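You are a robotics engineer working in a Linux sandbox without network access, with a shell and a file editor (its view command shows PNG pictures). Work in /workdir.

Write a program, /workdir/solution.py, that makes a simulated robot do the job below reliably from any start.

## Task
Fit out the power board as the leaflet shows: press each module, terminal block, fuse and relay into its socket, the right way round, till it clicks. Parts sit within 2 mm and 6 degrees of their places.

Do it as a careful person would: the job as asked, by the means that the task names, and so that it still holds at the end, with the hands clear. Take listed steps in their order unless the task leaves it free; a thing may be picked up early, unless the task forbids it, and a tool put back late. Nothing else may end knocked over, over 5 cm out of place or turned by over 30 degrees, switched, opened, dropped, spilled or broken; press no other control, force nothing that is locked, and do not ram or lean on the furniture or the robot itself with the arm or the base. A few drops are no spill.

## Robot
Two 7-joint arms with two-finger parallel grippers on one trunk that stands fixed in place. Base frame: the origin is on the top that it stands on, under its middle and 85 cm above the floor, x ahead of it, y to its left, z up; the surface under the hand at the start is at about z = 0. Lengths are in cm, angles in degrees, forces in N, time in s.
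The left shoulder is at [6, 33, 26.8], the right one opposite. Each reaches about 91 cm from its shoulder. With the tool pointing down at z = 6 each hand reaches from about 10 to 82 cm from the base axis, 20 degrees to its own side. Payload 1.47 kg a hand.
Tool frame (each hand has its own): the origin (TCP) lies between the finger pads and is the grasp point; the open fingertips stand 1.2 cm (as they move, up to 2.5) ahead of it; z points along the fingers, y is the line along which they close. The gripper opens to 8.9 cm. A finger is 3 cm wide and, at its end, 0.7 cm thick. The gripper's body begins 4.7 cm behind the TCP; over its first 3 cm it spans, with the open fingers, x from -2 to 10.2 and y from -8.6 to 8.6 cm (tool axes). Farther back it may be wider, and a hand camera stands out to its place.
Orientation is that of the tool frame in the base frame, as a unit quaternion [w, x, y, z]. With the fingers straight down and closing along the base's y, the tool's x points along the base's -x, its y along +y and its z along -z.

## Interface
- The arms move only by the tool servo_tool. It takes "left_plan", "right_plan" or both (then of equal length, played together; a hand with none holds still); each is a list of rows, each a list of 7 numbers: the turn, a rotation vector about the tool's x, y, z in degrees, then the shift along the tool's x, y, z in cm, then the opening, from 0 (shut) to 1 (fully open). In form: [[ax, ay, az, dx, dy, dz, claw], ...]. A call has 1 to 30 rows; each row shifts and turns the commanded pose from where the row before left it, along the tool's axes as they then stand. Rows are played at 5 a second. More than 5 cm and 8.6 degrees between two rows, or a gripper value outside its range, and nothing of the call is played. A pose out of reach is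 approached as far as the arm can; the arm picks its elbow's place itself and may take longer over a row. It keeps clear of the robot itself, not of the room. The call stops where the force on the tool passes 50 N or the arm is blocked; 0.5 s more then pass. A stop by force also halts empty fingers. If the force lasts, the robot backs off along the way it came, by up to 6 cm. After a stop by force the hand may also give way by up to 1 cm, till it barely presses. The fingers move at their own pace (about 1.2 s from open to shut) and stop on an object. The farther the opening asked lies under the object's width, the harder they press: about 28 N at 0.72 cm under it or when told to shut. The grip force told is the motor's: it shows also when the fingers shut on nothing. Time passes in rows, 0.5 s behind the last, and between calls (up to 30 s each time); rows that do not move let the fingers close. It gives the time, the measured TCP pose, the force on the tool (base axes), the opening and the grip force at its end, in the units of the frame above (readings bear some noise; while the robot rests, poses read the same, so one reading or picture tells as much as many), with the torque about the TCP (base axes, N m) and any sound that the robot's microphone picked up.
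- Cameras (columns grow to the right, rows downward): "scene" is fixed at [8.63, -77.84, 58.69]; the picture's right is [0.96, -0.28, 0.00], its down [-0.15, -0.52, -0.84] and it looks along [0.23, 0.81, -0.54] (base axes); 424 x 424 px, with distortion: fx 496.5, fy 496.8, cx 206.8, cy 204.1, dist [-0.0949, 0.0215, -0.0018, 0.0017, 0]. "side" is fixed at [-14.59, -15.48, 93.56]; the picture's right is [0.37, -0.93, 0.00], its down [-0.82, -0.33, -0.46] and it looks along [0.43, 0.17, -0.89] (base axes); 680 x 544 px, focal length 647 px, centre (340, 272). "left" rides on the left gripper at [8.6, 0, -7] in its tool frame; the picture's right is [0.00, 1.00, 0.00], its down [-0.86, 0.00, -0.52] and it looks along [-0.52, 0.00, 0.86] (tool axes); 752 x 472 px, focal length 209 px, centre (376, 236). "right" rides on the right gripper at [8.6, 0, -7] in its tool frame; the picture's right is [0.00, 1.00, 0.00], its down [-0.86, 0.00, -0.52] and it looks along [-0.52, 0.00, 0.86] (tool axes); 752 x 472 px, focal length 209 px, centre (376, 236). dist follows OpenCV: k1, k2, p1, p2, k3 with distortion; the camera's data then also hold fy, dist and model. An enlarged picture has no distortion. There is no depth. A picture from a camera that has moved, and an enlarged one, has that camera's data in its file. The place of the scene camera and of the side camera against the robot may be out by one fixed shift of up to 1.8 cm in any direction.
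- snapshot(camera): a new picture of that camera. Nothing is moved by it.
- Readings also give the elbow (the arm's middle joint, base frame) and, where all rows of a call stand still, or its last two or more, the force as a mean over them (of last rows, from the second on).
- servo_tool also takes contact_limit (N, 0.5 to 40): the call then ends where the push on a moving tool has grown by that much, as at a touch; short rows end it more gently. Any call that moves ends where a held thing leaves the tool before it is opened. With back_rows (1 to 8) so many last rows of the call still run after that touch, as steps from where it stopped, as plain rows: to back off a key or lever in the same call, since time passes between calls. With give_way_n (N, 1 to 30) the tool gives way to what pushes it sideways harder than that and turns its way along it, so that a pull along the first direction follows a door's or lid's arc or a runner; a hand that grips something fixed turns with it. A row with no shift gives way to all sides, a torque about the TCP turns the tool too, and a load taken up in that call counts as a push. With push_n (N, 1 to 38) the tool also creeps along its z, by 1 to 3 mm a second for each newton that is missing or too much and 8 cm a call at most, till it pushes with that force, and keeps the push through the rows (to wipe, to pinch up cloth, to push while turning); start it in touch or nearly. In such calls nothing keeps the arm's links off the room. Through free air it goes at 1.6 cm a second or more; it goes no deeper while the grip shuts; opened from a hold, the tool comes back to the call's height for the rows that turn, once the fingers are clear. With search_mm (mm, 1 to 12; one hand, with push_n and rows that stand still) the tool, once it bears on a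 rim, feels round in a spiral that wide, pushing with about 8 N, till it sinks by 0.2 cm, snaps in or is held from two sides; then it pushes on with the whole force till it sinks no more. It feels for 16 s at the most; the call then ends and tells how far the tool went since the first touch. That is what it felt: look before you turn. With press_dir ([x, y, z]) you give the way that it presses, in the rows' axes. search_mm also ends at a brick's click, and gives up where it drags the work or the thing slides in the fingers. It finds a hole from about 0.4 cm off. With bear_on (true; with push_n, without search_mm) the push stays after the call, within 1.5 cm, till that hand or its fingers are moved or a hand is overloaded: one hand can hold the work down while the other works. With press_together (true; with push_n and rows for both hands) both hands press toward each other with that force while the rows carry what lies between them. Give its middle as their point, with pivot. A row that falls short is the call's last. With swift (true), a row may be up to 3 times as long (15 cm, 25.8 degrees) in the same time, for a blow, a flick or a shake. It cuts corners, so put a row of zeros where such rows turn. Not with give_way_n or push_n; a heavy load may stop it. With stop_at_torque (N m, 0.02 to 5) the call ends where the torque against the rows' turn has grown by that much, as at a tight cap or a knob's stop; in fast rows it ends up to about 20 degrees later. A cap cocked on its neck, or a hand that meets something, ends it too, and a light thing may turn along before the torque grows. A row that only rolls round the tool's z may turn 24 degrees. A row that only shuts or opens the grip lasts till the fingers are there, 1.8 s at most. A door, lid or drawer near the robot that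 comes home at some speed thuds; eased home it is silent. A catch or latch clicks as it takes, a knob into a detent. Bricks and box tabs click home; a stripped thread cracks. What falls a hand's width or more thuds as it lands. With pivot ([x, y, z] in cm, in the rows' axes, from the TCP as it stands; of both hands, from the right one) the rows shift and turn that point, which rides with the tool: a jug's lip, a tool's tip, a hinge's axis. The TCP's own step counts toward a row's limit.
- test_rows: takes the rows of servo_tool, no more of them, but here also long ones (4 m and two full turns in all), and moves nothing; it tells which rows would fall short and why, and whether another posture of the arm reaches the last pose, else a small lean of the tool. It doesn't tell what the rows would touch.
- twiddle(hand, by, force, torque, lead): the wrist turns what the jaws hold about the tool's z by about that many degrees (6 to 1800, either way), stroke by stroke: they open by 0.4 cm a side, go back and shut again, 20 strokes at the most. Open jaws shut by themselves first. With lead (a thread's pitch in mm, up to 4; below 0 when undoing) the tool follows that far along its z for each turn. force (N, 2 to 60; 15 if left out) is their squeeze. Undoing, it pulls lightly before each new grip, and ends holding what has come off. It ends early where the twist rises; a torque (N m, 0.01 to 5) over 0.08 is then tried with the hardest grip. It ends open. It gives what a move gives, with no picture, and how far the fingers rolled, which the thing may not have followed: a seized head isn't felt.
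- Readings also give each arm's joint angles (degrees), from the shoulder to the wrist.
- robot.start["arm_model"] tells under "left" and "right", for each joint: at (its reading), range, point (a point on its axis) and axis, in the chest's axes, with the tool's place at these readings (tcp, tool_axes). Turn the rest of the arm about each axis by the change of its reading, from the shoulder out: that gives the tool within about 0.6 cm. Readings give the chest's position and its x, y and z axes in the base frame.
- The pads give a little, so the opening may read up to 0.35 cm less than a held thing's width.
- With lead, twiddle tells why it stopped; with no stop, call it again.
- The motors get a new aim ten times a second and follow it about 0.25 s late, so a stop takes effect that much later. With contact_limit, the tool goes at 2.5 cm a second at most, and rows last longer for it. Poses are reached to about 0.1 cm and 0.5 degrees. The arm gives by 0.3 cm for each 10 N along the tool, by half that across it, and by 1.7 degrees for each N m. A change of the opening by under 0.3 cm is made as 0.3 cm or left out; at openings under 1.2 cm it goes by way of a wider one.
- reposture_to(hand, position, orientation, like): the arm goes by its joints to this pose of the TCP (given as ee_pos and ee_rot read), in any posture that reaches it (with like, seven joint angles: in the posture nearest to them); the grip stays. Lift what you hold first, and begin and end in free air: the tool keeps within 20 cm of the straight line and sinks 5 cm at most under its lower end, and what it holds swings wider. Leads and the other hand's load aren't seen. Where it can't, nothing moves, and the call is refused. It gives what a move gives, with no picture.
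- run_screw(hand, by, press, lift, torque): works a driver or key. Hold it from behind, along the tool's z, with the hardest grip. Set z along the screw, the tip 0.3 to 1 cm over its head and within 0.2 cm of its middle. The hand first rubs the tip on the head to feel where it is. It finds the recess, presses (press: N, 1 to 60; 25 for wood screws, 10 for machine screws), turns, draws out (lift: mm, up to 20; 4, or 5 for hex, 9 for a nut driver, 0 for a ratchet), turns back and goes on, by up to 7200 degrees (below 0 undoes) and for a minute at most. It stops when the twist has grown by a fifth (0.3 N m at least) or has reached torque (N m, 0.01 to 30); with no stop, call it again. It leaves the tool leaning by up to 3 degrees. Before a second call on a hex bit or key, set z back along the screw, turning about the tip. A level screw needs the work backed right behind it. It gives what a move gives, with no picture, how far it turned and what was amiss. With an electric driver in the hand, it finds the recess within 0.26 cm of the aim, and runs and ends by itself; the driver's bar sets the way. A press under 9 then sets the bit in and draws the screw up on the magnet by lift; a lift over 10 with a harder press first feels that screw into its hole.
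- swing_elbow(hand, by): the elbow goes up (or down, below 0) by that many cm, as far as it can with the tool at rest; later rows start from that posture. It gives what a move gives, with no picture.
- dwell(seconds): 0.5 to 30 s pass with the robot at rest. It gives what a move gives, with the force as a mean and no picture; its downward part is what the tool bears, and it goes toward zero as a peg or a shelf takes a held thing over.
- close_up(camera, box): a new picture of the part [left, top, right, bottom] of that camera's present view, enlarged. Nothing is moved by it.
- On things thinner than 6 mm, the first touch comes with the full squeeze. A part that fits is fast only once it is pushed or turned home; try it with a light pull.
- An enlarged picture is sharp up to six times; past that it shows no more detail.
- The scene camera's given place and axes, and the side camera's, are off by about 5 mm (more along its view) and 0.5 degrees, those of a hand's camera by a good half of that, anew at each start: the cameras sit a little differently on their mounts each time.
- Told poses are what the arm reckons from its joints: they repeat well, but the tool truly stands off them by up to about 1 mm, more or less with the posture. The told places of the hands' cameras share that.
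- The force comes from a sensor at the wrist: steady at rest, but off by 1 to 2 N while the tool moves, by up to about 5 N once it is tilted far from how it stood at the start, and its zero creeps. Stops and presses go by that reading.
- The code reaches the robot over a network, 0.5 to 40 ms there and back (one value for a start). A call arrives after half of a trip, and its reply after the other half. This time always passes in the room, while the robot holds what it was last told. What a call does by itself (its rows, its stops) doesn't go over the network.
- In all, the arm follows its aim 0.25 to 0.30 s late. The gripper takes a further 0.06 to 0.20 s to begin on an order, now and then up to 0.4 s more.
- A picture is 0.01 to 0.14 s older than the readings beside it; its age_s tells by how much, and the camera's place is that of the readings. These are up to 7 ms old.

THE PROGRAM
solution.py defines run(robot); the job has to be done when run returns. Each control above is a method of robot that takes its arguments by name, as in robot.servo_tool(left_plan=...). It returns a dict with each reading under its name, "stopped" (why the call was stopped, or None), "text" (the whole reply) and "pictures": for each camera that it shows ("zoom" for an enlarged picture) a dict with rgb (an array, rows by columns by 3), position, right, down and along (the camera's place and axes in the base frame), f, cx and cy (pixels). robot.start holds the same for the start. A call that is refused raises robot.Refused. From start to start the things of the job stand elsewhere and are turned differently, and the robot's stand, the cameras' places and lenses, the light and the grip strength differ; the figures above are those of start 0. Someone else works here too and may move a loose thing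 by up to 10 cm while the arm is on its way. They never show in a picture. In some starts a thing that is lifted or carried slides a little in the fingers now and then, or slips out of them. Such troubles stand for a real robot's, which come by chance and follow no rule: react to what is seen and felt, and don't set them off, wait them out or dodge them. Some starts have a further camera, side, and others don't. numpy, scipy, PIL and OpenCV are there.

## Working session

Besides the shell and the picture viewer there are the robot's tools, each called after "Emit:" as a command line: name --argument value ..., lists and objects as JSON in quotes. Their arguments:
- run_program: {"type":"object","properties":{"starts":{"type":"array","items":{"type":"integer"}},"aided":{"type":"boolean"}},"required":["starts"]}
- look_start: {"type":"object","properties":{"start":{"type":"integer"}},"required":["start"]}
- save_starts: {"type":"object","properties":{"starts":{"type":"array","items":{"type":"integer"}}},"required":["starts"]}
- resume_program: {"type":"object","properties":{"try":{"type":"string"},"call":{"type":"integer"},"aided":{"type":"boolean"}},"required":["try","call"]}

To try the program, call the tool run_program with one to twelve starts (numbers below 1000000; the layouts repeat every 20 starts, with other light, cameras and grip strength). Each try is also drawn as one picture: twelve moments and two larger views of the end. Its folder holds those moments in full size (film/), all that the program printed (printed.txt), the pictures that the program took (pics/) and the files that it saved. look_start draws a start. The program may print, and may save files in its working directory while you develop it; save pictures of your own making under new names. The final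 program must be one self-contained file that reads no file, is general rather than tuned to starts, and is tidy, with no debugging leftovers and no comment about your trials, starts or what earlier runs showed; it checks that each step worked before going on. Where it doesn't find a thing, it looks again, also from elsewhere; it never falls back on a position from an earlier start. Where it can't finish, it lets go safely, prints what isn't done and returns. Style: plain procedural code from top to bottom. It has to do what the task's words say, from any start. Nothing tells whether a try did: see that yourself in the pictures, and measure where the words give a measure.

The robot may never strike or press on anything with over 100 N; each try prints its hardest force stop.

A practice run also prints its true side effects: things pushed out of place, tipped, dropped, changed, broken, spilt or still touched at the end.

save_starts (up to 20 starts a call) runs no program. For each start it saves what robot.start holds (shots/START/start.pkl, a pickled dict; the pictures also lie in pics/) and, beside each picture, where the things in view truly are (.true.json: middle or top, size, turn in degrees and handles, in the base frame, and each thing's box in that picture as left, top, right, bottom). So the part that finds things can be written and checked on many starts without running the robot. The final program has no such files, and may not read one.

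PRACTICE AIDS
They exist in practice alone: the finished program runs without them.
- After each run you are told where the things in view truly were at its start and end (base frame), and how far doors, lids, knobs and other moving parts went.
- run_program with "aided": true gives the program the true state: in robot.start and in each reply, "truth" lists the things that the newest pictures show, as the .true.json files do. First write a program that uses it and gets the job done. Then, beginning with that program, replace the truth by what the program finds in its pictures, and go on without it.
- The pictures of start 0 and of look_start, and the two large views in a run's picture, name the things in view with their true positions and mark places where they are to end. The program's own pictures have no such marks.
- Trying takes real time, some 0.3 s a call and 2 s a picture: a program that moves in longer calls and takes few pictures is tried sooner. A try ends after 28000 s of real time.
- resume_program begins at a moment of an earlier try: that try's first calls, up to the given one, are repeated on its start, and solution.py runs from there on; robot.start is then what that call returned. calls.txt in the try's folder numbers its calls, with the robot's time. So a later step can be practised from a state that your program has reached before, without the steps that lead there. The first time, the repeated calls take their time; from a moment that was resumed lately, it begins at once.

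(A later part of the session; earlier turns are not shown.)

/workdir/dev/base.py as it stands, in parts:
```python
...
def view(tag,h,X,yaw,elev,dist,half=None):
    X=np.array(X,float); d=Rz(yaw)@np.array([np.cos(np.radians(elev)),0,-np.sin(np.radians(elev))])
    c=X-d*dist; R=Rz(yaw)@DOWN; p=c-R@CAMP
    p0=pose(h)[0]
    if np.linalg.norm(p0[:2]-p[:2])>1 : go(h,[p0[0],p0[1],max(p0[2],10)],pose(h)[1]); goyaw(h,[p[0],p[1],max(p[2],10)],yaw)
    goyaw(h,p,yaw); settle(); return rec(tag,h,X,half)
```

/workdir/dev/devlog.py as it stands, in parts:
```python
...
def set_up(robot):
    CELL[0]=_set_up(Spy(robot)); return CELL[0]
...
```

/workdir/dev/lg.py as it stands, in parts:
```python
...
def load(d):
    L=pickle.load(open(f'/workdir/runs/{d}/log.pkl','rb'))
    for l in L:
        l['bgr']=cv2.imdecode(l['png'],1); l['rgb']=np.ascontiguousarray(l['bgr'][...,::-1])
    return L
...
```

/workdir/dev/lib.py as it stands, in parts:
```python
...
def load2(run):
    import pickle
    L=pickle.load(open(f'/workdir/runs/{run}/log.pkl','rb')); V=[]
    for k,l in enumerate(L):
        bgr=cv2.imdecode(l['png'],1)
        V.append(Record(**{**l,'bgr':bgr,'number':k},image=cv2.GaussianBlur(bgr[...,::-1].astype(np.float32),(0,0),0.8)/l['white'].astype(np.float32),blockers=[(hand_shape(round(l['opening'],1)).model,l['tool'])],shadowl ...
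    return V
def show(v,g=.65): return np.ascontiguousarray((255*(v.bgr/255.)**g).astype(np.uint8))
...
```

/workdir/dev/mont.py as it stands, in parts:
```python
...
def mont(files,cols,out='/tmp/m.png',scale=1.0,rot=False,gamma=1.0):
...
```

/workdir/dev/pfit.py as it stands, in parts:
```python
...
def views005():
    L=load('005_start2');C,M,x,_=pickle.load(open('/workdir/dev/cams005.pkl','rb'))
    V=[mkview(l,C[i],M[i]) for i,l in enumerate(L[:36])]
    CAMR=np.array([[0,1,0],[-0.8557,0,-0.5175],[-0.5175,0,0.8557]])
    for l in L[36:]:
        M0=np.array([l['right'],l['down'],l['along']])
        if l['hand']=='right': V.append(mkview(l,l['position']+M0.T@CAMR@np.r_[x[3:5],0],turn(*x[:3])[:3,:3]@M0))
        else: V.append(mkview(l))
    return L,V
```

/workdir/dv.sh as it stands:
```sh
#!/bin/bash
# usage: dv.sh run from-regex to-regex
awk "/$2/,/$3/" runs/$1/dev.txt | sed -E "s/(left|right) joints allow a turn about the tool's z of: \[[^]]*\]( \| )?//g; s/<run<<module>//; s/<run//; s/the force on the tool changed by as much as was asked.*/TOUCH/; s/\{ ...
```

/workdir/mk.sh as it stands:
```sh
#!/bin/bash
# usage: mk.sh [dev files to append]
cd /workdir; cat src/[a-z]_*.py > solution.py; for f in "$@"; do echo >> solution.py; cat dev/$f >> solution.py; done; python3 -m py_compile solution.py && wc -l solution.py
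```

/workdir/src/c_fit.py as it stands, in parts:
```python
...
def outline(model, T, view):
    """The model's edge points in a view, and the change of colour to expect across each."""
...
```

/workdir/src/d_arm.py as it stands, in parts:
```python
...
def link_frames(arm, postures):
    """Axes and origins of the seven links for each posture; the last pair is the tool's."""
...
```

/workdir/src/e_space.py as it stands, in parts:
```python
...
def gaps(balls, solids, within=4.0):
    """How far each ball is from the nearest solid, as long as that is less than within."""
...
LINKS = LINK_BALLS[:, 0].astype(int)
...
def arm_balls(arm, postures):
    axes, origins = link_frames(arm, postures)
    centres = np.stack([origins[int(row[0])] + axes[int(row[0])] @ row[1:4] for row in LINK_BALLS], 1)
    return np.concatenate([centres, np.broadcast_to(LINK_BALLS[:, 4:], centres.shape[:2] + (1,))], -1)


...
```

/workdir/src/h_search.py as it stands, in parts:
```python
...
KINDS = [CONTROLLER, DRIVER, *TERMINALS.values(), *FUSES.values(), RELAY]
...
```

View /workdir/runs/014_start12/film.png

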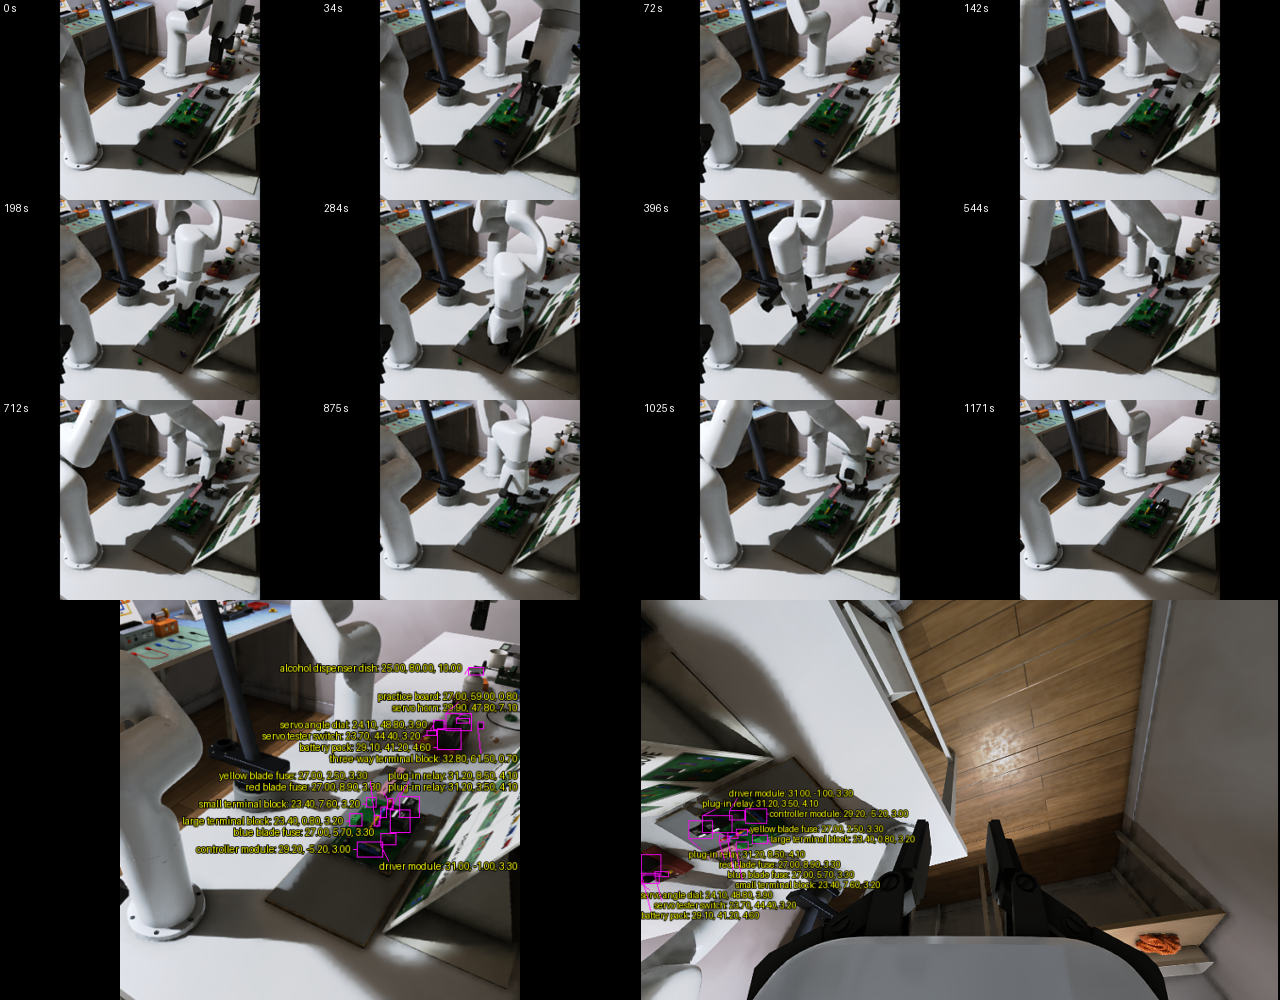

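```bash
cd /workdir
grep -E "=====|SETBACK|PLAN|taking|STANDING|REFUSED|BOARD|heard" runs/014_start8/dev.txt | sed -E "s/(left|right) joints allow.*//" | cut -c1-200; ./dv.sh 014_start8 '===== blue' 'Traceback' 200 | tail -32
```

```text
BOARD [27.85 -2.99  2.08] [0.   0.   0.07]
===== controller module t 91.3 call 63
PLAN plan_direct left ax1 w1.81/3.0 f0.82 tip [ 0.    0.   -0.08] z [ 0.  0. -1.] cost -23.2 0.8s
#111 t155.9 press<put_in<fit_once l  [ 29.19 -10.21   5.39] F [-0.3 -1.3 10.9] w 1.81 g 27.8 heard: snap 
   STANDING (array([-0.02, -0.01,  0.08]), array([-0.27, -0.05, -0.02]))
===== RESULT controller module True
===== driver module t 163.3 call 119
PLAN plan_direct left ax1 w0.90/2.1 f0.84 tip [0.   0.   0.41] z [ 0.  0. -1.] cost -22.5 1.5s
#163 t210.1 press<put_in<fit_once l  [31.05 -6.02  5.85] F [-0.6 -0.9 13. ] w 0.88 g 28.0 heard: snap 
   STANDING (array([0.01, 0.  , 0.03]), array([-0.6 ,  0.38,  0.12]))
===== RESULT driver module True
===== large terminal block t 217.7 call 171
PLAN plan_direct left ax0 w1.50/2.7 f0.96 tip [ 0.    0.   -0.42] z [ 0.  0. -1.] cost -27.5 0.9s
#207 t258.9 press<put_in<fit_once l  [23.38 -4.28  4.99] F [-2.3  5.3 20.7] w 1.47 g 27.7 heard: snap 
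   STANDING (array([ 0.  , -0.01,  0.17]), array([ 0.96, -0.03,  0.09]))
===== RESULT large terminal block True
===== small terminal block t 266.7 call 215
PLAN plan_direct left ax0 w1.50/2.7 f0.90 tip [ 0.   -0.18 -0.42] z [ 0.   -0.17 -0.98] cost -23.2 0.7s
SETBACK __init__<check_hold<put_in the small terminal block has shifted in the fingers
PLAN plan_direct right ax0 w1.50/2.7 f0.92 tip [ 0.    0.   -0.42] z [ 0.  0. -1.] cost -26.3 0.8s
   STANDING (array([-0.01,  0.  ,  0.21]), array([-1.18, -0.12, -0.37]))
#305 t383.8 press<press_from_above<see_home r  [23.52  2.53  6.61] F [-1.1 -3.2 12.9] w 0.0 g 21.8 heard: snap 
   STANDING (array([-0.01, -0.02,  0.04]), array([ 0.56, -0.52, -0.32]))
===== RESULT small terminal block True
===== red blade fuse t 390.6 call 312
PLAN plan_direct none 0.5s
PLAN plan_handover right ax1 w1.86/3.1 f0.28 tip [-0.15  0.   -1.04] z [-1.    0.   -0.05] cost -13.8 2.5s 
     taking ax0 w0.50/1.7 f0.71 tip [0.   0.   0.78] z [ 0.  0. -1.] meet [ 27.65 -15.12  14.62] 2.2
#376 t466.3 press<put_in<fit_once l  [27.08  4.01  6.24] F [ 0.7 -1.4  7. ] w 0.53 g 27.1 heard: snap 
   STANDING (array([ 0.01,  0.  , -0.03]), array([-1.54,  0.56,  0.54]))
===== RESULT red blade fuse True
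===== blue blade fuse t 473.5 call 384
PLAN plan_direct none 0.7s
PLAN plan_handover none 0.6s
PLAN plan_any_grip right ax1 w1.86/3.1 f0.61 tip [-0.27  0.    1.3 ] z [-1.    0.   -0.05] cost -17.8 0.5s
PLAN plan_direct none 0.7s
PLAN plan_handover right ax1 w1.86/3.1 f0.28 tip [-0.15  0.   -1.04] z [-1.    0.   -0.05] cost -16.8 2.3s 
     taking ax0 w0.50/1.7 f0.71 tip [0.   0.   0.78] z [ 0.  0. -1.] meet [ 27.6  -14.41  12.7 ] 2.5
# 469 travel<visit<put_in reposture_to REFUSED it found no way there; nothing moved [37.22848685028909, -7.635112677256585, 19.629688242718736, 143.0019179064539, 3.659418794509288, 44.43263690101285,
# 470 travel<visit<put_in reposture_to REFUSED it found no way there; nothing moved [65.59152101960225, -7.286424040617821, -8.697653179551578, 143.02007383202331, -1.5534412964890516, 44.368054205302
# 472 travel<visit<put_in reposture_to REFUSED it found no way there; nothing moved [-41.846369487553815, 36.62840412874304, 102.06469027648238, 140.03899808421136, -43.59603033299509, 57.783326442965
# 473 travel<visit<put_in reposture_to REFUSED it found no way there; nothing moved [-7.024879542533887, -8.847318019121737, 56.275030722152984, 138.5978766373624, -57.255708614306045, 7.9736074552691
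# 474 travel<visit<put_in reposture_to REFUSED it found no way there; nothing moved [10.886485165211553, -6.6785498676228645, 38.46531403989527, 138.96136591003398, -62.448522008966506, 7.218280413966
SETBACK __init__<put_in<fit_once the left arm finds no way to the blue blade fuse's socket
# 475 travel<visit<put_down reposture_to REFUSED it found no way there; nothing moved [-8.237916158120653, 30.19886763376524, 67.34292284229353, 133.59488119811684, -80.04264449082103, 12.395243262046
# 476 travel<visit<put_down reposture_to REFUSED it found no way there; nothing moved [18.523826980402923, 14.331112416206096, 48.61547158548485, 132.77997797125684, -78.0660872504017, 19.770925585495
# 477 travel<visit<put_down reposture_to REFUSED it found no way there; nothing moved [10.235185167481982, 16.76489136863368, 47.61755332563632, 138.10077219873966, -51.303478407298805, -0.81231275381
# 478 travel<visit<put_down reposture_to REFUSED it found no way there; nothing moved [48.369778999590416, 9.909193814776318, 17.17959142460266, 133.75360821968297, -70.23604985636082, 13.053840817708
# 479 travel<visit<put_down reposture_to REFUSED it found no way there; nothing moved [23.028409910201862, 23.39224903661872, 57.73095061505074, 123.81749128380987, -72.22301560260912, 50.444965363609
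# 480 travel<visit<put_down reposture_to REFUSED it found no way there; nothing moved [-0.17188759407260512, 21.284187598185852, 60.803558959311644, 136.27413548217498, -76.71040522499435, 5.937112993
# 481 travel<visit<put_down reposture_to REFUSED it found no way there; nothing moved [14.638082766992682, 14.278594991977263, 56.810927913791964, 134.34633053700028, -79.13184183400764, 23.1353583508
# 482 travel<visit<put_down reposture_to REFUSED it found no way there; nothing moved [48.97857900901908, 8.395810313250417, 20.62533540617651, 135.32035264079892, -70.86436144453486, 15.3382622405072
# 483 travel<visit<put_down reposture_to REFUSED it found no way there; nothing moved [19.799551529288927, 27.457865466276875, 66.41264250858755, 124.3873258047998, -74.88301654743574, 56.949745902961
# 484 travel<visit<put_down reposture_to REFUSED it found no way there; nothing moved [-15.139737986957773, 46.54231721613639, 81.37753724572497, 135.27978510983326, -93.75569723850344, 30.18982175028
# 485 travel<visit<put_down reposture_to REFUSED it found no way there; nothing moved [-0.09975271310425021, 27.12354493028812, 64.50809014867399, 128.53567395268712, -86.24351586903438, 28.0372998392
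# 486 travel<visit<put_down reposture_to REFUSED it found no way there; nothing moved [-6.308944060641507, 30.350390993448425, 60.809094369515954, 130.64152002910987, -67.3665918357373, 9.274245574023
# 487 travel<visit<put_down reposture_to REFUSED it found no way there; nothing moved [25.473347968851662, 15.566036310735141, 35.15927496182234, 129.54018032070238, -74.46558638023626, 14.76374260503
# 488 travel<visit<put_down reposture_to REFUSED it found no way there; nothing moved [5.235302531060608, 21.534659888218755, 49.54866938302066, 134.6863969233186, -40.53796365690175, 1.27528147605765
# 489 travel<visit<put_down reposture_to REFUSED it found no way there; nothing moved [60.33183210337007, 12.4594417860566, -1.2646580729078574, 131.4236799378992, -61.50191409338817, 7.10444356566243
# 490 travel<visit<put_down reposture_to REFUSED it found no way there; nothing moved [2.4259384100869616, 22.655555987219316, 59.39749438877681, 134.4597362217353, -76.49042489713153, 7.1747692408629
# 491 travel<visit<put_down reposture_to REFUSED it found no way there; nothing moved [15.561251347824621, 16.825172244025538, 57.07649733321771, 132.33567211049754, -79.79311932657666, 25.38318932603
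# 492 travel<visit<put_down reposture_to REFUSED it found no way there; nothing moved [46.163828010017376, 10.218595921070003, 24.312087352574398, 133.31552174774293, -71.02882199743321, 16.8507040230
# 493 travel<visit<put_down reposture_to REFUSED it found no way there; nothing moved [23.005317839806853, 13.664079796601332, 38.678855407759364, 138.88236830251685, -49.74654327333277, -2.2266785158
# 494 travel<visit<put_down reposture_to REFUSED it found no way there; nothing moved [75.83854465311434, 9.179612799464108, -6.233876628979013, 134.25156928010972, -64.38832083893347, 12.492107640838
# 495 travel<visit<put_down reposture_to REFUSED it found no way there; nothing moved [18.503953736083485, 19.162735183956933, 51.138994911541175, 128.79915885723497, -79.23128411361444, 24.1638342113
# 496 travel<visit<put_down reposture_to REFUSED it found no way there; nothing moved [3.089012359882288, 26.235729725676094, 57.14913019345822, 131.00762639304185, -71.80701220616581, 8.2685316317952
# 497 travel<visit<put_down reposture_to REFUSED it found no way there; nothing moved [43.60868365355841, 13.397252846730854, 23.856260745419583, 129.78444666829057, -70.4793347835855, 16.145073463652
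# 498 travel<visit<put_down reposture_to REFUSED it found no way there; nothing moved [19.681150293613367, 17.680911194507285, 40.535826215791104, 135.26145713434644, -44.94624265444689, -0.4061339311
# 499 travel<visit<put_down reposture_to REFUSED it found no way there; nothing moved [25.095210342167505, 28.24300198893143, 58.0847838532111, 119.32763085587396, -74.1558607043607, 54.39671605474046
# 500 travel<visit<put_down reposture_to REFUSED it found no way there; nothing moved [0.3969930721151502, 29.169628585463684, 58.526240906460885, 129.41297142793573, -70.91202701875422, 9.81321343262
# 501 travel<visit<put_down reposture_to REFUSED it found no way there; nothing moved [26.978291372937772, 17.228769270837002, 39.25142898235283, 127.89446487486153, -75.35078046114918, 19.35530789405
# 502 travel<visit<put_down reposture_to REFUSED it found no way there; nothing moved [15.675916913792381, 19.930486480727435, 43.009665756458226, 133.62679277325623, -43.626011432189124, 0.7226647477
# 503 travel<visit<put_down reposture_to REFUSED it found no way there; nothing moved [34.28359592880452, 22.970351360718087, 44.03943500312898, 119.05463360222231, -68.64820129445711, 46.757132016318
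# 504 travel<visit<put_down reposture_to REFUSED it found no way there; nothing moved [65.2198005192773, 13.178948825435738, -1.154889553377621, 129.7889043483474, -61.44903961107477, 10.1786845708802
SETBACK __init__<put_down<recover the left hand finds no place to put the blue blade fuse down
    TAG[0]=part.kind.name; note('=====',part.kind.name,'t',cell.now['t'],'call',cell.robot.n); r=_fit(cell,part); note('===== RESULT',part.kind.name,part.fitted); save_log(); return r
# 475 travel<visit<put_down reposture_to REFUSED it found no way there; nothing moved [-8.237916158120653, 30.19886763376524, 67.34292284229353, 133.59488119811684, -80.04264449082103, 12.395243262046
# 476 travel<visit<put_down reposture_to REFUSED it found no way there; nothing moved [18.523826980402923, 14.331112416206096, 48.61547158548485, 132.77997797125684, -78.0660872504017, 19.770925585495
# 477 travel<visit<put_down reposture_to REFUSED it found no way there; nothing moved [10.235185167481982, 16.76489136863368, 47.61755332563632, 138.10077219873966, -51.303478407298805, -0.81231275381
# 478 travel<visit<put_down reposture_to REFUSED it found no way there; nothing moved [48.369778999590416, 9.909193814776318, 17.17959142460266, 133.75360821968297, -70.23604985636082, 13.053840817708
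# 479 travel<visit<put_down reposture_to REFUSED it found no way there; nothing moved [23.028409910201862, 23.39224903661872, 57.73095061505074, 123.81749128380987, -72.22301560260912, 50.444965363609
# 480 travel<visit<put_down reposture_to REFUSED it found no way there; nothing moved [-0.17188759407260512, 21.284187598185852, 60.803558959311644, 136.27413548217498, -76.71040522499435, 5.937112993
# 481 travel<visit<put_down reposture_to REFUSED it found no way there; nothing moved [14.638082766992682, 14.278594991977263, 56.810927913791964, 134.34633053700028, -79.13184183400764, 23.1353583508
# 482 travel<visit<put_down reposture_to REFUSED it found no way there; nothing moved [48.97857900901908, 8.395810313250417, 20.62533540617651, 135.32035264079892, -70.86436144453486, 15.3382622405072
# 483 travel<visit<put_down reposture_to REFUSED it found no way there; nothing moved [19.799551529288927, 27.457865466276875, 66.41264250858755, 124.3873258047998, -74.88301654743574, 56.949745902961
# 484 travel<visit<put_down reposture_to REFUSED it found no way there; nothing moved [-15.139737986957773, 46.54231721613639, 81.37753724572497, 135.27978510983326, -93.75569723850344, 30.18982175028
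# 485 travel<visit<put_down reposture_to REFUSED it found no way there; nothing moved [-0.09975271310425021, 27.12354493028812, 64.50809014867399, 128.53567395268712, -86.24351586903438, 28.0372998392
# 486 travel<visit<put_down reposture_to REFUSED it found no way there; nothing moved [-6.308944060641507, 30.350390993448425, 60.809094369515954, 130.64152002910987, -67.3665918357373, 9.274245574023
# 487 travel<visit<put_down reposture_to REFUSED it found no way there; nothing moved [25.473347968851662, 15.566036310735141, 35.15927496182234, 129.54018032070238, -74.46558638023626, 14.76374260503
# 488 travel<visit<put_down reposture_to REFUSED it found no way there; nothing moved [5.235302531060608, 21.534659888218755, 49.54866938302066, 134.6863969233186, -40.53796365690175, 1.27528147605765
# 489 travel<visit<put_down reposture_to REFUSED it found no way there; nothing moved [60.33183210337007, 12.4594417860566, -1.2646580729078574, 131.4236799378992, -61.50191409338817, 7.10444356566243
# 490 travel<visit<put_down reposture_to REFUSED it found no way there; nothing moved [2.4259384100869616, 22.655555987219316, 59.39749438877681, 134.4597362217353, -76.49042489713153, 7.1747692408629
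# 491 travel<visit<put_down reposture_to REFUSED it found no way there; nothing moved [15.561251347824621, 16.825172244025538, 57.07649733321771, 132.33567211049754, -79.79311932657666, 25.38318932603
# 492 travel<visit<put_down reposture_to REFUSED it found no way there; nothing moved [46.163828010017376, 10.218595921070003, 24.312087352574398, 133.31552174774293, -71.02882199743321, 16.8507040230
# 493 travel<visit<put_down reposture_to REFUSED it found no way there; nothing moved [23.005317839806853, 13.664079796601332, 38.678855407759364, 138.88236830251685, -49.74654327333277, -2.2266785158
# 494 travel<visit<put_down reposture_to REFUSED it found no way there; nothing moved [75.83854465311434, 9.179612799464108, -6.233876628979013, 134.25156928010972, -64.38832083893347, 12.492107640838
# 495 travel<visit<put_down reposture_to REFUSED it found no way there; nothing moved [18.503953736083485, 19.162735183956933, 51.138994911541175, 128.79915885723497, -79.23128411361444, 24.1638342113
# 496 travel<visit<put_down reposture_to REFUSED it found no way there; nothing moved [3.089012359882288, 26.235729725676094, 57.14913019345822, 131.00762639304185, -71.80701220616581, 8.2685316317952
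# 497 travel<visit<put_down reposture_to REFUSED it found no way there; nothing moved [43.60868365355841, 13.397252846730854, 23.856260745419583, 129.78444666829057, -70.4793347835855, 16.145073463652
# 498 travel<visit<put_down reposture_to REFUSED it found no way there; nothing moved [19.681150293613367, 17.680911194507285, 40.535826215791104, 135.26145713434644, -44.94624265444689, -0.4061339311
# 499 travel<visit<put_down reposture_to REFUSED it found no way there; nothing moved [25.095210342167505, 28.24300198893143, 58.0847838532111, 119.32763085587396, -74.1558607043607, 54.39671605474046
# 500 travel<visit<put_down reposture_to REFUSED it found no way there; nothing moved [0.3969930721151502, 29.169628585463684, 58.526240906460885, 129.41297142793573, -70.91202701875422, 9.81321343262
# 501 travel<visit<put_down reposture_to REFUSED it found no way there; nothing moved [26.978291372937772, 17.228769270837002, 39.25142898235283, 127.89446487486153, -75.35078046114918, 19.35530789405
# 502 travel<visit<put_down reposture_to REFUSED it found no way there; nothing moved [15.675916913792381, 19.930486480727435, 43.009665756458226, 133.62679277325623, -43.626011432189124, 0.7226647477
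# 503 travel<visit<put_down reposture_to REFUSED it found no way there; nothing moved [34.28359592880452, 22.970351360718087, 44.03943500312898, 119.05463360222231, -68.64820129445711, 46.757132016318
# 504 travel<visit<put_down reposture_to REFUSED it found no way there; nothing moved [65.2198005192773, 13.178948825435738, -1.154889553377621, 129.7889043483474, -61.44903961107477, 10.1786845708802
SETBACK __init__<put_down<recover the left hand finds no place to put the blue blade fuse down
Traceback (most recent call last):
```

```bash
cd /workdir && grep -h "track" runs/014_start12/dev.txt | sed 's/wrapped<//; s/  */ /g' | cut -c1-130
```

```text
 track track<close_in v [20] sup 0.48 d(tool) [-0.03 0.01 -0.03] [0. 0. 0.]
 track track<close_in v [20, 21] sup -0.24 d(tool) [ 0. 0. -0.01] [0. 0. 0.]
 track track<close_in v [26] sup 0.52 d(tool) [-0.01 0.01 -0.03] [0. 0. 0.]
 track track<close_in v [26, 27] sup 0.47 d(tool) [ 0.02 0. -0.03] [0. 0. 0.]
 track track<check_hold v [28] sup 0.40 d(tool) [-0.02 -0. -0.03] [ 0.11 -0. -0.03]
 track track<check_hold v [29] sup 0.39 d(tool) [ 0. -0. -0.01] [-0.01 -0.1 0.04]
 track track<check_hold v [30] sup 0.34 d(tool) [ 0. -0. -0.] [ 0.08 -0.12 -0.01]
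 track track<check_hold v [31] sup 0.35 d(tool) [ 0.01 -0. 0. ] [ 0.07 0.32 -0.01]
 track track<standing_in_socket v [34] sup 0.45 d(tool) [-0.01 -0.01 -0.03] [ 0.39 -0.52 0.13]
 track track<standing_in_socket v [34] sup 0.46 d(tool) [ 0.02 -0.02 0.35] [ 0.55 -0.22 0.11]
 track track<close_in v [47] sup 0.45 d(tool) [-0.04 -0.06 -0.03] [0. 0. 0.]
 track track<close_in v [47, 48] sup 0.36 d(tool) [ 0. 0.01 -0. ] [0. 0. 0.]
 track track<check_hold v [49] sup 0.34 d(tool) [-0.02 0.04 -0.01] [0.1 0.19 0.03]
 track track<check_hold v [50] sup 0.27 d(tool) [ 0. 0. -0.] [ 0. -0.05 0.01]
 track track<check_hold v [51] sup 0.23 d(tool) [0.01 0. 0. ] [-0.01 -0.16 0.02]
 track track<check_hold v [52] sup 0.27 d(tool) [ 0. -0. -0.] [-0.03 -0.12 0.02]
 track track<standing_in_socket v [55] sup 0.38 d(tool) [ 0.01 0.01 -0. ] [ 0.28 -0.01 0.18]
 track track<standing_in_socket v [55] sup 0.37 d(tool) [0.03 0.01 0.39] [0.33 0.22 0.22]
 track track<close_in v [58] sup 0.51 d(tool) [-0.01 -0.05 0. ] [0. 0. 0.]
 track track<close_in v [58, 59] sup 0.43 d(tool) [-0. -0.01 -0.01] [0. 0. 0.]
 track track<check_hold v [60] sup 0.26 d(tool) [-0.03 -0. -0.03] [-0.04 0.11 0.06]
 track track<check_hold v [61] sup 0.34 d(tool) [-0. -0. -0.] [-0.09 0.01 0.04]
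 track track<check_hold v [62] sup 0.01 d(tool) [ 0.41 -0.01 1.24] [-0.08 6.18 -0.27]
 track track<close_in v [65] sup 0.45 d(tool) [-0.01 0.01 -0.01] [0. 0. 0.]
 track track<close_in v [65, 66] sup 0.44 d(tool) [ 0. 0. -0.01] [0. 0. 0.]
 track track<check_hold v [67] sup 0.26 d(tool) [-0.03 -0.01 -0.03] [ 0.06 0.02 -0.1 ]
 track track<check_hold v [68] sup 0.31 d(tool) [ 0. -0. -0.01] [ 0.03 -0.16 -0.03]
 track track<check_hold v [69] sup -0.05 d(tool) [0.53 0.01 1.12] [-0.25 -6.08 -0.06]
 track track<close_in v [72] sup 0.47 d(tool) [-0. -0.01 -0. ] [0. 0. 0.]
 track track<close_in v [72, 73] sup 0.43 d(tool) [-0.01 -0. -0.02] [0. 0. 0.]
 track track<check_hold v [74] sup 0.37 d(tool) [-0.05 -0.01 -0.05] [ 0.17 -0.06 -0.06]
 track track<check_hold v [75] sup 0.39 d(tool) [-0.01 -0. 0.01] [ 0.11 -0.14 -0.04]
 track track<check_hold v [76] sup 0.25 d(tool) [-0.01 0. 0. ] [ 0.04 0. -0. ]
 track track<check_hold v [77] sup 0.22 d(tool) [-0. 0. -0.01] [-0.04 0.26 0.01]
 track track<standing_in_socket v [80] sup 0.38 d(tool) [-0.01 -0.01 -0.02] [-0.25 0.22 0.58]
 track track<standing_in_socket v [80] sup 0.34 d(tool) [-0.05 -0.01 0.42] [-0.26 -1.63 -0.05]
 track track<close_in v [83] sup 0.41 d(tool) [ 0. -0.03 0. ] [0. 0. 0.]
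 track track<close_in v [83, 84] sup 0.46 d(tool) [ 0. -0. 0.] [0. 0. 0.]
 track track<check_hold v [85] sup 0.48 d(tool) [-0.03 -0.01 -0.03] [-0.02 -0.09 -0.05]
 track track<check_hold v [86] sup 0.46 d(tool) [-0.01 0.01 -0.01] [-0.05 -0.46 0.14]
 track track<hand_over v [87] sup 0.42 d(tool) [0.03 0.05 0.01] [0. 0. 0.]
 track track<close_in v [88] sup 0.39 d(tool) [ 0. -0.01 -0. ] [0. 0. 0.]
 track track<close_in v [88, 89] sup 0.42 d(tool) [-0. -0. -0.03] [0. 0. 0.]
 track track<check_hold v [90] sup 0.38 d(tool) [-0.01 -0. -0.02] [-0.07 0.82 0.02]
 track track<check_hold v [91] sup 0.34 d(tool) [-0. -0. -0.] [-0.06 0.04 0.02]
 track track<check_hold v [92] sup 0.42 d(tool) [ 0.02 -0. 0.01] [-0.06 0.5 0.03]
 track track<check_hold v [93] sup 0.34 d(tool) [ 0.01 0. -0. ] [-0.05 0.55 0.01]
 track track<standing_in_socket v [96] sup 0.36 d(tool) [-0.02 -0.01 -0.02] [-0.32 0.68 0.03]
 track track<standing_in_socket v [96] sup 0.32 d(tool) [ 0.03 -0. 0.44] [ 0.01 -0.7 -0.21]
 track track<close_in v [99] sup 0.44 d(tool) [ 0. -0.06 0. ] [0. 0. 0.]
 track track<close_in v [99, 100] sup 0.36 d(tool) [-0. 0. -0.] [0. 0. 0.]
 track track<check_hold v [101] sup 0.40 d(tool) [ 0.06 -0.01 0.09] [ 0.08 10.85 0.03]
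 track track<close_in v [104] sup 0.37 d(tool) [ 0.05 -0.01 0.02] [0. 0. 0.]
 track track<close_in v [104, 105] sup 0.40 d(tool) [ 0. -0. -0.01] [0. 0. 0.]
 track track<check_hold v [106] sup 0.42 d(tool) [-0.02 -0.01 -0.03] [ 0.14 0.21 -0.18]
 track track<check_hold v [107] sup 0.42 d(tool) [-0. -0. -0.01] [ 0.05 -0.06 -0.15]
 track track<hand_over v [108] sup 0.46 d(tool) [ 0.02 -0.05 0.01] [0. 0. 0.]
 track track<close_in v [109] sup 0.51 d(tool) [-0.01 0.01 -0.01] [ 0. 0. -0.]
 track track<close_in v [109, 110] sup 0.50 d(tool) [-0. 0.02 -0.01] [ 0. 0. -0.]
 track track<check_hold v [111] sup 0.38 d(tool) [-0.03 0. -0.03] [0.03 0.28 0.03]
 track track<check_hold v [112] sup 0.37 d(tool) [-0. -0. -0.] [ 0.04 0.1 -0.01]
 track track<check_hold v [113] sup 0.31 d(tool) [ 0. -0. 0.] [ 0.03 0.01 -0.03]
 track track<check_hold v [114] sup 0.38 d(tool) [ 0. -0.01 -0. ] [-0.01 0.12 -0.1 ]
 track track<standing_in_socket v [117] sup 0.45 d(tool) [0.01 0. 0.01] [ 0.27 -0.35 -0.27]
 track track<standing_in_socket v [117] sup 0.46 d(tool) [0.03 0. 0.44] [ 0.5 -0.89 -0.38]
 track track<close_in v [120] sup 0.37 d(tool) [-0.01 -0.02 0. ] [0. 0. 0.]
 track track<close_in v [120, 121] sup 0.35 d(tool) [-0.01 -0.02 0.02] [0. 0. 0.]
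 track track<check_hold v [122] sup 0.36 d(tool) [-0.04 -0.01 -0.04] [-0.01 0.15 -0.18]
 track track<close_in v [125] sup 0.39 d(tool) [0.03 0.03 0.02] [0. 0. 0.]
 track track<close_in v [125, 126] sup 0.40 d(tool) [ 0. -0. -0.02] [0. 0. 0.]
 track track<check_hold v [127] sup 0.37 d(tool) [-0.17 -0.01 -0.1 ] [-0.01 1.92 0.16]
 track track<close_in v [130] sup 0.35 d(tool) [-0.02 -0.03 -0.01] [0. 0. 0.]
 track track<close_in v [130, 131] sup 0.37 d(tool) [-0. -0. -0.01] [0. 0. 0.]
 track track<check_hold v [132] sup 0.40 d(tool) [-0.04 -0.01 -0.04] [-0.04 -0.2 0.27]
 track track<close_in v [135] sup 0.39 d(tool) [-0.02 -0.01 -0.01] [0. 0. 0.]
 track track<close_in v [135, 136] sup 0.41 d(tool) [-0. -0.01 -0.01] [0. 0. 0.]
 track track<check_hold v [137] sup 0.33 d(tool) [-0.05 -0.01 -0.04] [-0.09 -0.05 0.1 ]
 track track<check_hold v [138] sup 0.43 d(tool) [-0.01 -0. -0.01] [-0.09 -0.1 0.04]
 track track<hand_over v [139] sup 0.49 d(tool) [-0.1 0.03 -0.03] [-0. -0. -0.]
 track track<close_in v [140] sup 0.50 d(tool) [ 0.05 -0. 0.07] [-0. -0. 0.]
 track track<close_in v [140, 141] sup 0.44 d(tool) [-0. 0. -0.] [-0. -0. 0.]
 track track<check_hold v [142] sup 0.37 d(tool) [-0.02 -0.02 -0.02] [-0.03 0.28 -0.06]
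 track track<check_hold v [143] sup 0.35 d(tool) [-0. -0. -0.] [ 0.05 0.02 -0.06]
 track track<check_hold v [144] sup 0.40 d(tool) [ 0. 0.01 -0. ] [ 0.04 -0.13 -0.07]
 track track<check_hold v [145] sup 0.44 d(tool) [ 0. 0. -0.] [-0.03 0.04 -0.07]
 track track<standing_in_socket v [148] sup 0.47 d(tool) [0.01 0.01 0.01] [-0.07 -0.11 0.18]
 track track<standing_in_socket v [148] sup 0.49 d(tool) [0.02 0.01 0.42] [-0.2 -1.56 0.09]
 track track<close_in v [151] sup 0.33 d(tool) [0.05 0.06 0.02] [0. 0. 0.]
 track track<close_in v [151, 152] sup 0.35 d(tool) [-0.01 0.01 -0.02] [0. 0. 0.]
 track track<check_hold v [153] sup 0.43 d(tool) [-0.05 -0.01 -0.04] [-0. 0.74 0.1 ]
 track track<check_hold v [154] sup 0.40 d(tool) [-0.02 -0. -0. ] [0.03 0.56 0.06]
 track track<hand_over v [155] sup 0.53 d(tool) [-0.08 0.04 -0.04] [0. 0. 0.]
 track track<close_in v [156] sup 0.52 d(tool) [ 0.02 -0.02 0.01] [ 0. 0. -0.]
 track track<close_in v [156, 157] sup 0.48 d(tool) [ 0.01 -0.01 0.01] [ 0. 0. -0.]
 track track<check_hold v [158] sup 0.35 d(tool) [-0.01 -0.03 -0.01] [-0.03 0.34 -0.02]
 track track<check_hold v [159] sup 0.32 d(tool) [-0.01 -0.01 -0. ] [-0.03 0.18 0.05]
 track track<check_hold v [160] sup 0.40 d(tool) [-0. 0. -0.] [-0.01 0.12 0.08]
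 track track<check_hold v [161] sup 0.37 d(tool) [ 0. -0. 0.] [-0.07 -0.17 0.07]
 track track<standing_in_socket v [164] sup 0.51 d(tool) [-0. -0. -0.] [-0.3 -0.15 0.54]
 track track<standing_in_socket v [164] sup 0.48 d(tool) [0.03 0. 0.38] [-0.77 -1.13 0.37]
 track track<close_in v [167] sup 0.53 d(tool) [-0.06 0.02 -0. ] [0. 0. 0.]
 track track<close_in v [167, 168] sup 0.44 d(tool) [ 0. 0. -0.02] [0. 0. 0.]
 track track<check_hold v [169] sup 0.38 d(tool) [-0.04 -0.02 0. ] [-0.21 0.53 0.18]
 track track<check_hold v [170] sup 0.40 d(tool) [-0.02 -0. 0.01] [-0.11 -0.08 -0.08]
 track track<check_hold v [171] sup 0.47 d(tool) [-0.01 -0. 0.01] [-0.01 -0.11 -0.1 ]
 track track<check_hold v [172] sup 0.40 d(tool) [-0.01 -0. -0. ] [ 0.02 -0.25 -0.03]
 track track<standing_in_socket v [175] sup 0.48 d(tool) [-0.01 -0.01 0.02] [-0.43 0.02 -0.08]
 track track<standing_in_socket v [175] sup 0.45 d(tool) [0.03 0. 0.7 ] [-0.86 -0.63 -0.41]
 track track<close_in v [186] sup 0.53 d(tool) [-0.1 -0.06 -0. ] [0. 0. 0.]
 track track<close_in v [186, 187] sup 0.36 d(tool) [-0.02 -0. 0.03] [0. 0. 0.]
 track track<check_hold v [188] sup 0.35 d(tool) [-0.01 -0.01 -0.02] [-0.06 0.09 0. ]
 track track<check_hold v [189] sup 0.37 d(tool) [ 0.01 -0. -0.01] [-0.01 -0.01 0.01]
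 track track<check_hold v [190] sup 0.30 d(tool) [-0.01 -0. 0. ] [ 0.03 -0.01 -0. ]
 track track<check_hold v [191] sup 0.29 d(tool) [-0.05 0. 0.38] [0.16 0.03 0.02]
 track track<standing_in_socket v [194] sup 0.37 d(tool) [-0.01 0. 0.04] [-0.12 -0.55 0.16]
 track track<standing_in_socket v [194] sup 0.35 d(tool) [0.03 0. 0.73] [-0.39 -1.18 0.26]
```

```bash
cd /workdir && grep -E "^#(45[5-9]|46[0-8]|471) " runs/014_start8/dev.txt | cut -c1-170; grep -B6 -m1 "REFUSED" runs/014_start12/dev.txt | cut -c1-260; grep -A3 -m1 "REFUSED" runs/014_start12/dev.txt | tail -3| cut -c1-200; grep "^# 469\|^# 470" runs/014_start8/dev.txt | sed 's/.*moved//'
cat > dev/vw.py <<'E'
# usage: vw.py run view... ; overlays of the last fit
import sys; exec(open('/workdir/dev/lib.py').read()); sys.path.insert(0,'/workdir/dev'); from mont import mont
V=load2(sys.argv[1]); K={k.name:k for k in KINDS}; ims=[]
for a in sys.argv[2:]:
    v=V[int(a.rstrip('rp'))]; im=show(v)
    if not a.endswith('r'):
        for name,T,T0 in v.fits[-1:]:
            for p in outline(K[name].model,T0 if a.endswith('p') else T,v).pixel: cv2.circle(im,tuple((p*16).round().astype(int)),16,(255,0,255),-1,cv2.LINE_AA,4)
    cv2.putText(im,a+' '+v.caller[:40],(5,20),0,0.6,(0,255,255),2); ims.append(im)
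mont(ims,2 if len(ims)<5 else 3,scale=0.85 if len(ims)<5 else 0.62)
E
export OMP_NUM_THREADS=1 OPENBLAS_NUM_THREADS=1; python3 dev/vw.py 014_start12 62r 62p 69r 101 191 191p
```

```text
#455 t582.7 close_in<hand_over<fit_once l {'contact_limit': 6} [ 28.92 -10.56  14.94] F [-0.9  0.2  0. ] w 1.68 g 0.1  
#458 t585.0 close_in<hand_over<fit_once l {'contact_limit': 6} [ 28.79 -10.9   14.72] F [-1.   0.1 -0.1] w 1.68 g 0.1  
#459 t586.3 grasp<hand_over<fit_once l {'contact_limit': 3} [ 28.56 -11.76  14.28] F [-1.2  0.1  0.1] w 1.68 g 0.1  
#460 t587.7 set_fingers<grasp<hand_over l  [ 28.53 -11.76  14.26] F [-1.7  0.4 -0.1] w 0.53 g 26.8  
#461 t588.9 set_fingers<open_and_leave<hand_over r  [ 28.84 -16.43  13.72] F [-0.4 -0.2 -0.8] w 3.09 g 0.1  
#462 t592.3 open_and_leave<hand_over<fit_once r {'contact_limit': 10} [ 33.13 -19.87  18.13] F [-0.2 -0.1 -0.6] w 3.09 g 0.2  
#465 t596.9 travel<park<hand_over r  [ 27.54 -57.9   30.43] q [  8 -41 -41 129 -26  86  -1]  
#468 t599.6 travel<visit<put_in l  [28.89 -5.03 14.33] q [  3   5  31 150 -78 -29 -12]  
#471 t601.7 travel<visit<put_in l  [26.59 -4.02 17.69] q [ -16   -5   58  134 -129  -30   53]  
   track track<check_hold v [90] sup 0.38 d(tool) [-0.01 -0.   -0.02] [-0.07  0.82  0.02]
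   route left 2 0.0s
#365 t503.3 travel<park<hand_over l  [26.04 26.78 28.22] q [ 13 -52  -9 148   9  88 -17]  
#366 t505.5 travel<park<hand_over l  [27.53 57.91 30.45] q [  8 -41 -41 129 -26  86  -1]  
   track track<check_hold v [91] sup 0.34 d(tool) [-0. -0. -0.] [-0.06  0.04  0.02]
   route right 2 0.0s
# 369 travel<visit<put_in reposture_to REFUSED it found no way there; nothing moved [62.40224584741879, -12.607191315146935, -58.8274910952334, 146.49333005460105, 26.436111393605657, 80.02566059773727, 40.0]
   route right 2 0.0s
#370 t508.8 travel<visit<put_in r  [ 26.61 -16.62  16.18] q [ 96  16 -79 130  28  99   2]  
#371 t512.0 travel<visit<put_in r  [23.41  7.53 12.42] q [ 113    4  -46  132    3   44 -115]  
 [37.22848685028909, -7.635112677256585, 19.629688242718736, 143.0019179064539, 3.659418794509288, 44.43263690101285, -35.97373283083169]
 [65.59152101960225, -7.286424040617821, -8.697653179551578, 143.02007383202331, -1.5534412964890516, 44.368054205302684, -31.97373283083169]
```

View /tmp/m.png

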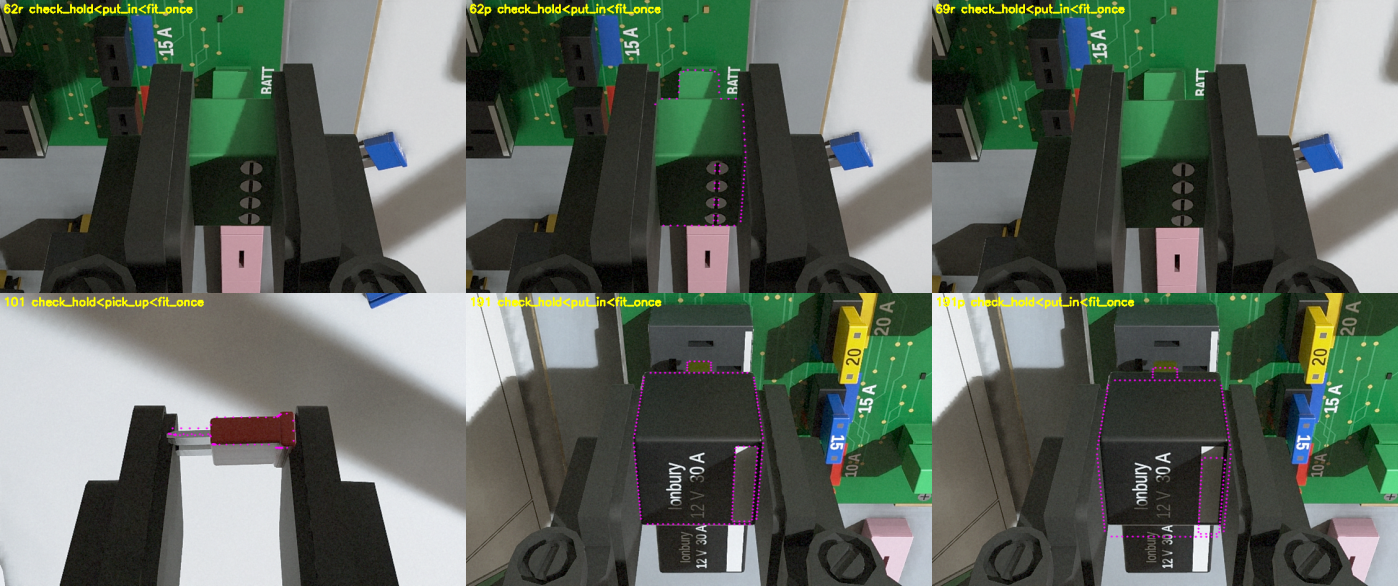

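```bash
cd /workdir && grep -E "reposture|travel<" runs/014_start8/dev.txt | grep -B4 -m1 REFUSED | cut -c1-150; grep -E "travel<" runs/014_start12/dev.txt | grep -B6 -m1 REFUSED | cut -c1-150
cat > /tmp/t.py <<'E'
exec(open('/workdir/dev/lib.py').read())
import pickle
cell=set_up(Record(start=pickle.load(open('/workdir/shots/8/start.pkl','rb'))))
R,L=cell.arms
def rep(arm,a,b,tag):
    P=np.linspace(a,b,21); balls=arm_balls(arm,P); i,j=np.nonzero(LINKS[:,None]-LINKS[None,:]>=2)
    d=np.linalg.norm(balls[:,i,:3]-balls[:,j,:3],axis=-1)-balls[:,i,3]-balls[:,j,3]
    out={}
    for k in range(len(i)):
        key=(LINKS[i[k]],LINKS[j[k]]); m=d[:,k].min()
        if m<out.get(key,(99,))[0]: out[key]=(round(m,1),d[:,k].argmin(),i[k],j[k])
    path=link_frames(arm,P)[1][6]
    print(tag,{f'{k[0]}{k[1]}':tuple(map(float,v)) for k,v in out.items() if v[0]<8 and k[0]-k[1]>2},'stand %.1f'%gaps(balls[:,LINKS>1],cell.stand,20).min(),'z',path[[0,-1],2],path[:,2].min().round(1))
A=np.array([3,5,31,150,-78,-29,-12.]);B=np.array([-16,-5,58,134,-129,-30,53.])
rep(L,A,A,'A');rep(L,B,B,'B');rep(L,A,B,'ok')
rep(L,A,[37.2,-7.6,19.6,143,3.7,44.4,-36],'ref')
rep(L,A,[65.6,-7.3,-8.7,143,-1.6,44.4,-32],'ref')
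for q in ([-41.8,36.6,102,140,-43.6,57.8,0],[-7,-8.8,56,138.6,-57,8,0],[25,28,58,119,-74,54,0]): rep(L,B,q,'refB')
E
python3 /tmp/t.py
```

```text
#447 t573.9 travel<visit<hand_over l  [42.88  5.21 31.21] q [ 22 -30  15 150 -68  14  -8]  
#448 t576.0 travel<visit<hand_over l  [30.25 -5.84 17.6 ] q [   7   26   19  129 -102  -54  -12]  
#465 t596.9 travel<park<hand_over r  [ 27.54 -57.9   30.43] q [  8 -41 -41 129 -26  86  -1]  
#468 t599.6 travel<visit<put_in l  [28.89 -5.03 14.33] q [  3   5  31 150 -78 -29 -12]  
# 469 travel<visit<put_in reposture_to REFUSED it found no way there; nothing moved [37.22848685028909, -7.635112677256585, 19.629688242718736, 143.00
#331 t461.2 travel<visit<approach l  [ 22.95 -24.64  10.81] q [ 46  37  35  92 -24  58  32]  
#346 t480.3 travel<visit<hand_over l  [ 28.46 -21.57  14.41] q [ 43  32  14  95  36  63 -36]  
#347 t481.9 travel<visit<hand_over l  [ 30.19 -19.41  12.61] q [ 39  26  12 113  69  53 -76]  
#348 t484.0 travel<visit<hand_over r  [ 33.72 -29.57  16.67] q [ 53  26 -80 130  44 109  57]  
#365 t503.3 travel<park<hand_over l  [26.04 26.78 28.22] q [ 13 -52  -9 148   9  88 -17]  
#366 t505.5 travel<park<hand_over l  [27.53 57.91 30.45] q [  8 -41 -41 129 -26  86  -1]  
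# 369 travel<visit<put_in reposture_to REFUSED it found no way there; nothing moved [62.40224584741879, -12.607191315146935, -58.8274910952334, 146.49
A {} stand 15.4 z [14.536 14.536] 14.5
B {} stand 14.9 z [17.919 17.919] 17.9
ok {} stand 14.4 z [14.536 17.919] 14.5
ref {} stand 14.3 z [14.536 12.673] 12.5
ref {} stand 14.3 z [14.536 12.71 ] 12.6
refB {} stand 14.3 z [17.919 12.702] 12.4
refB {} stand 14.9 z [17.919 22.048] 17.9
refB {} stand 6.4 z [17.919 12.278] 12.3
```

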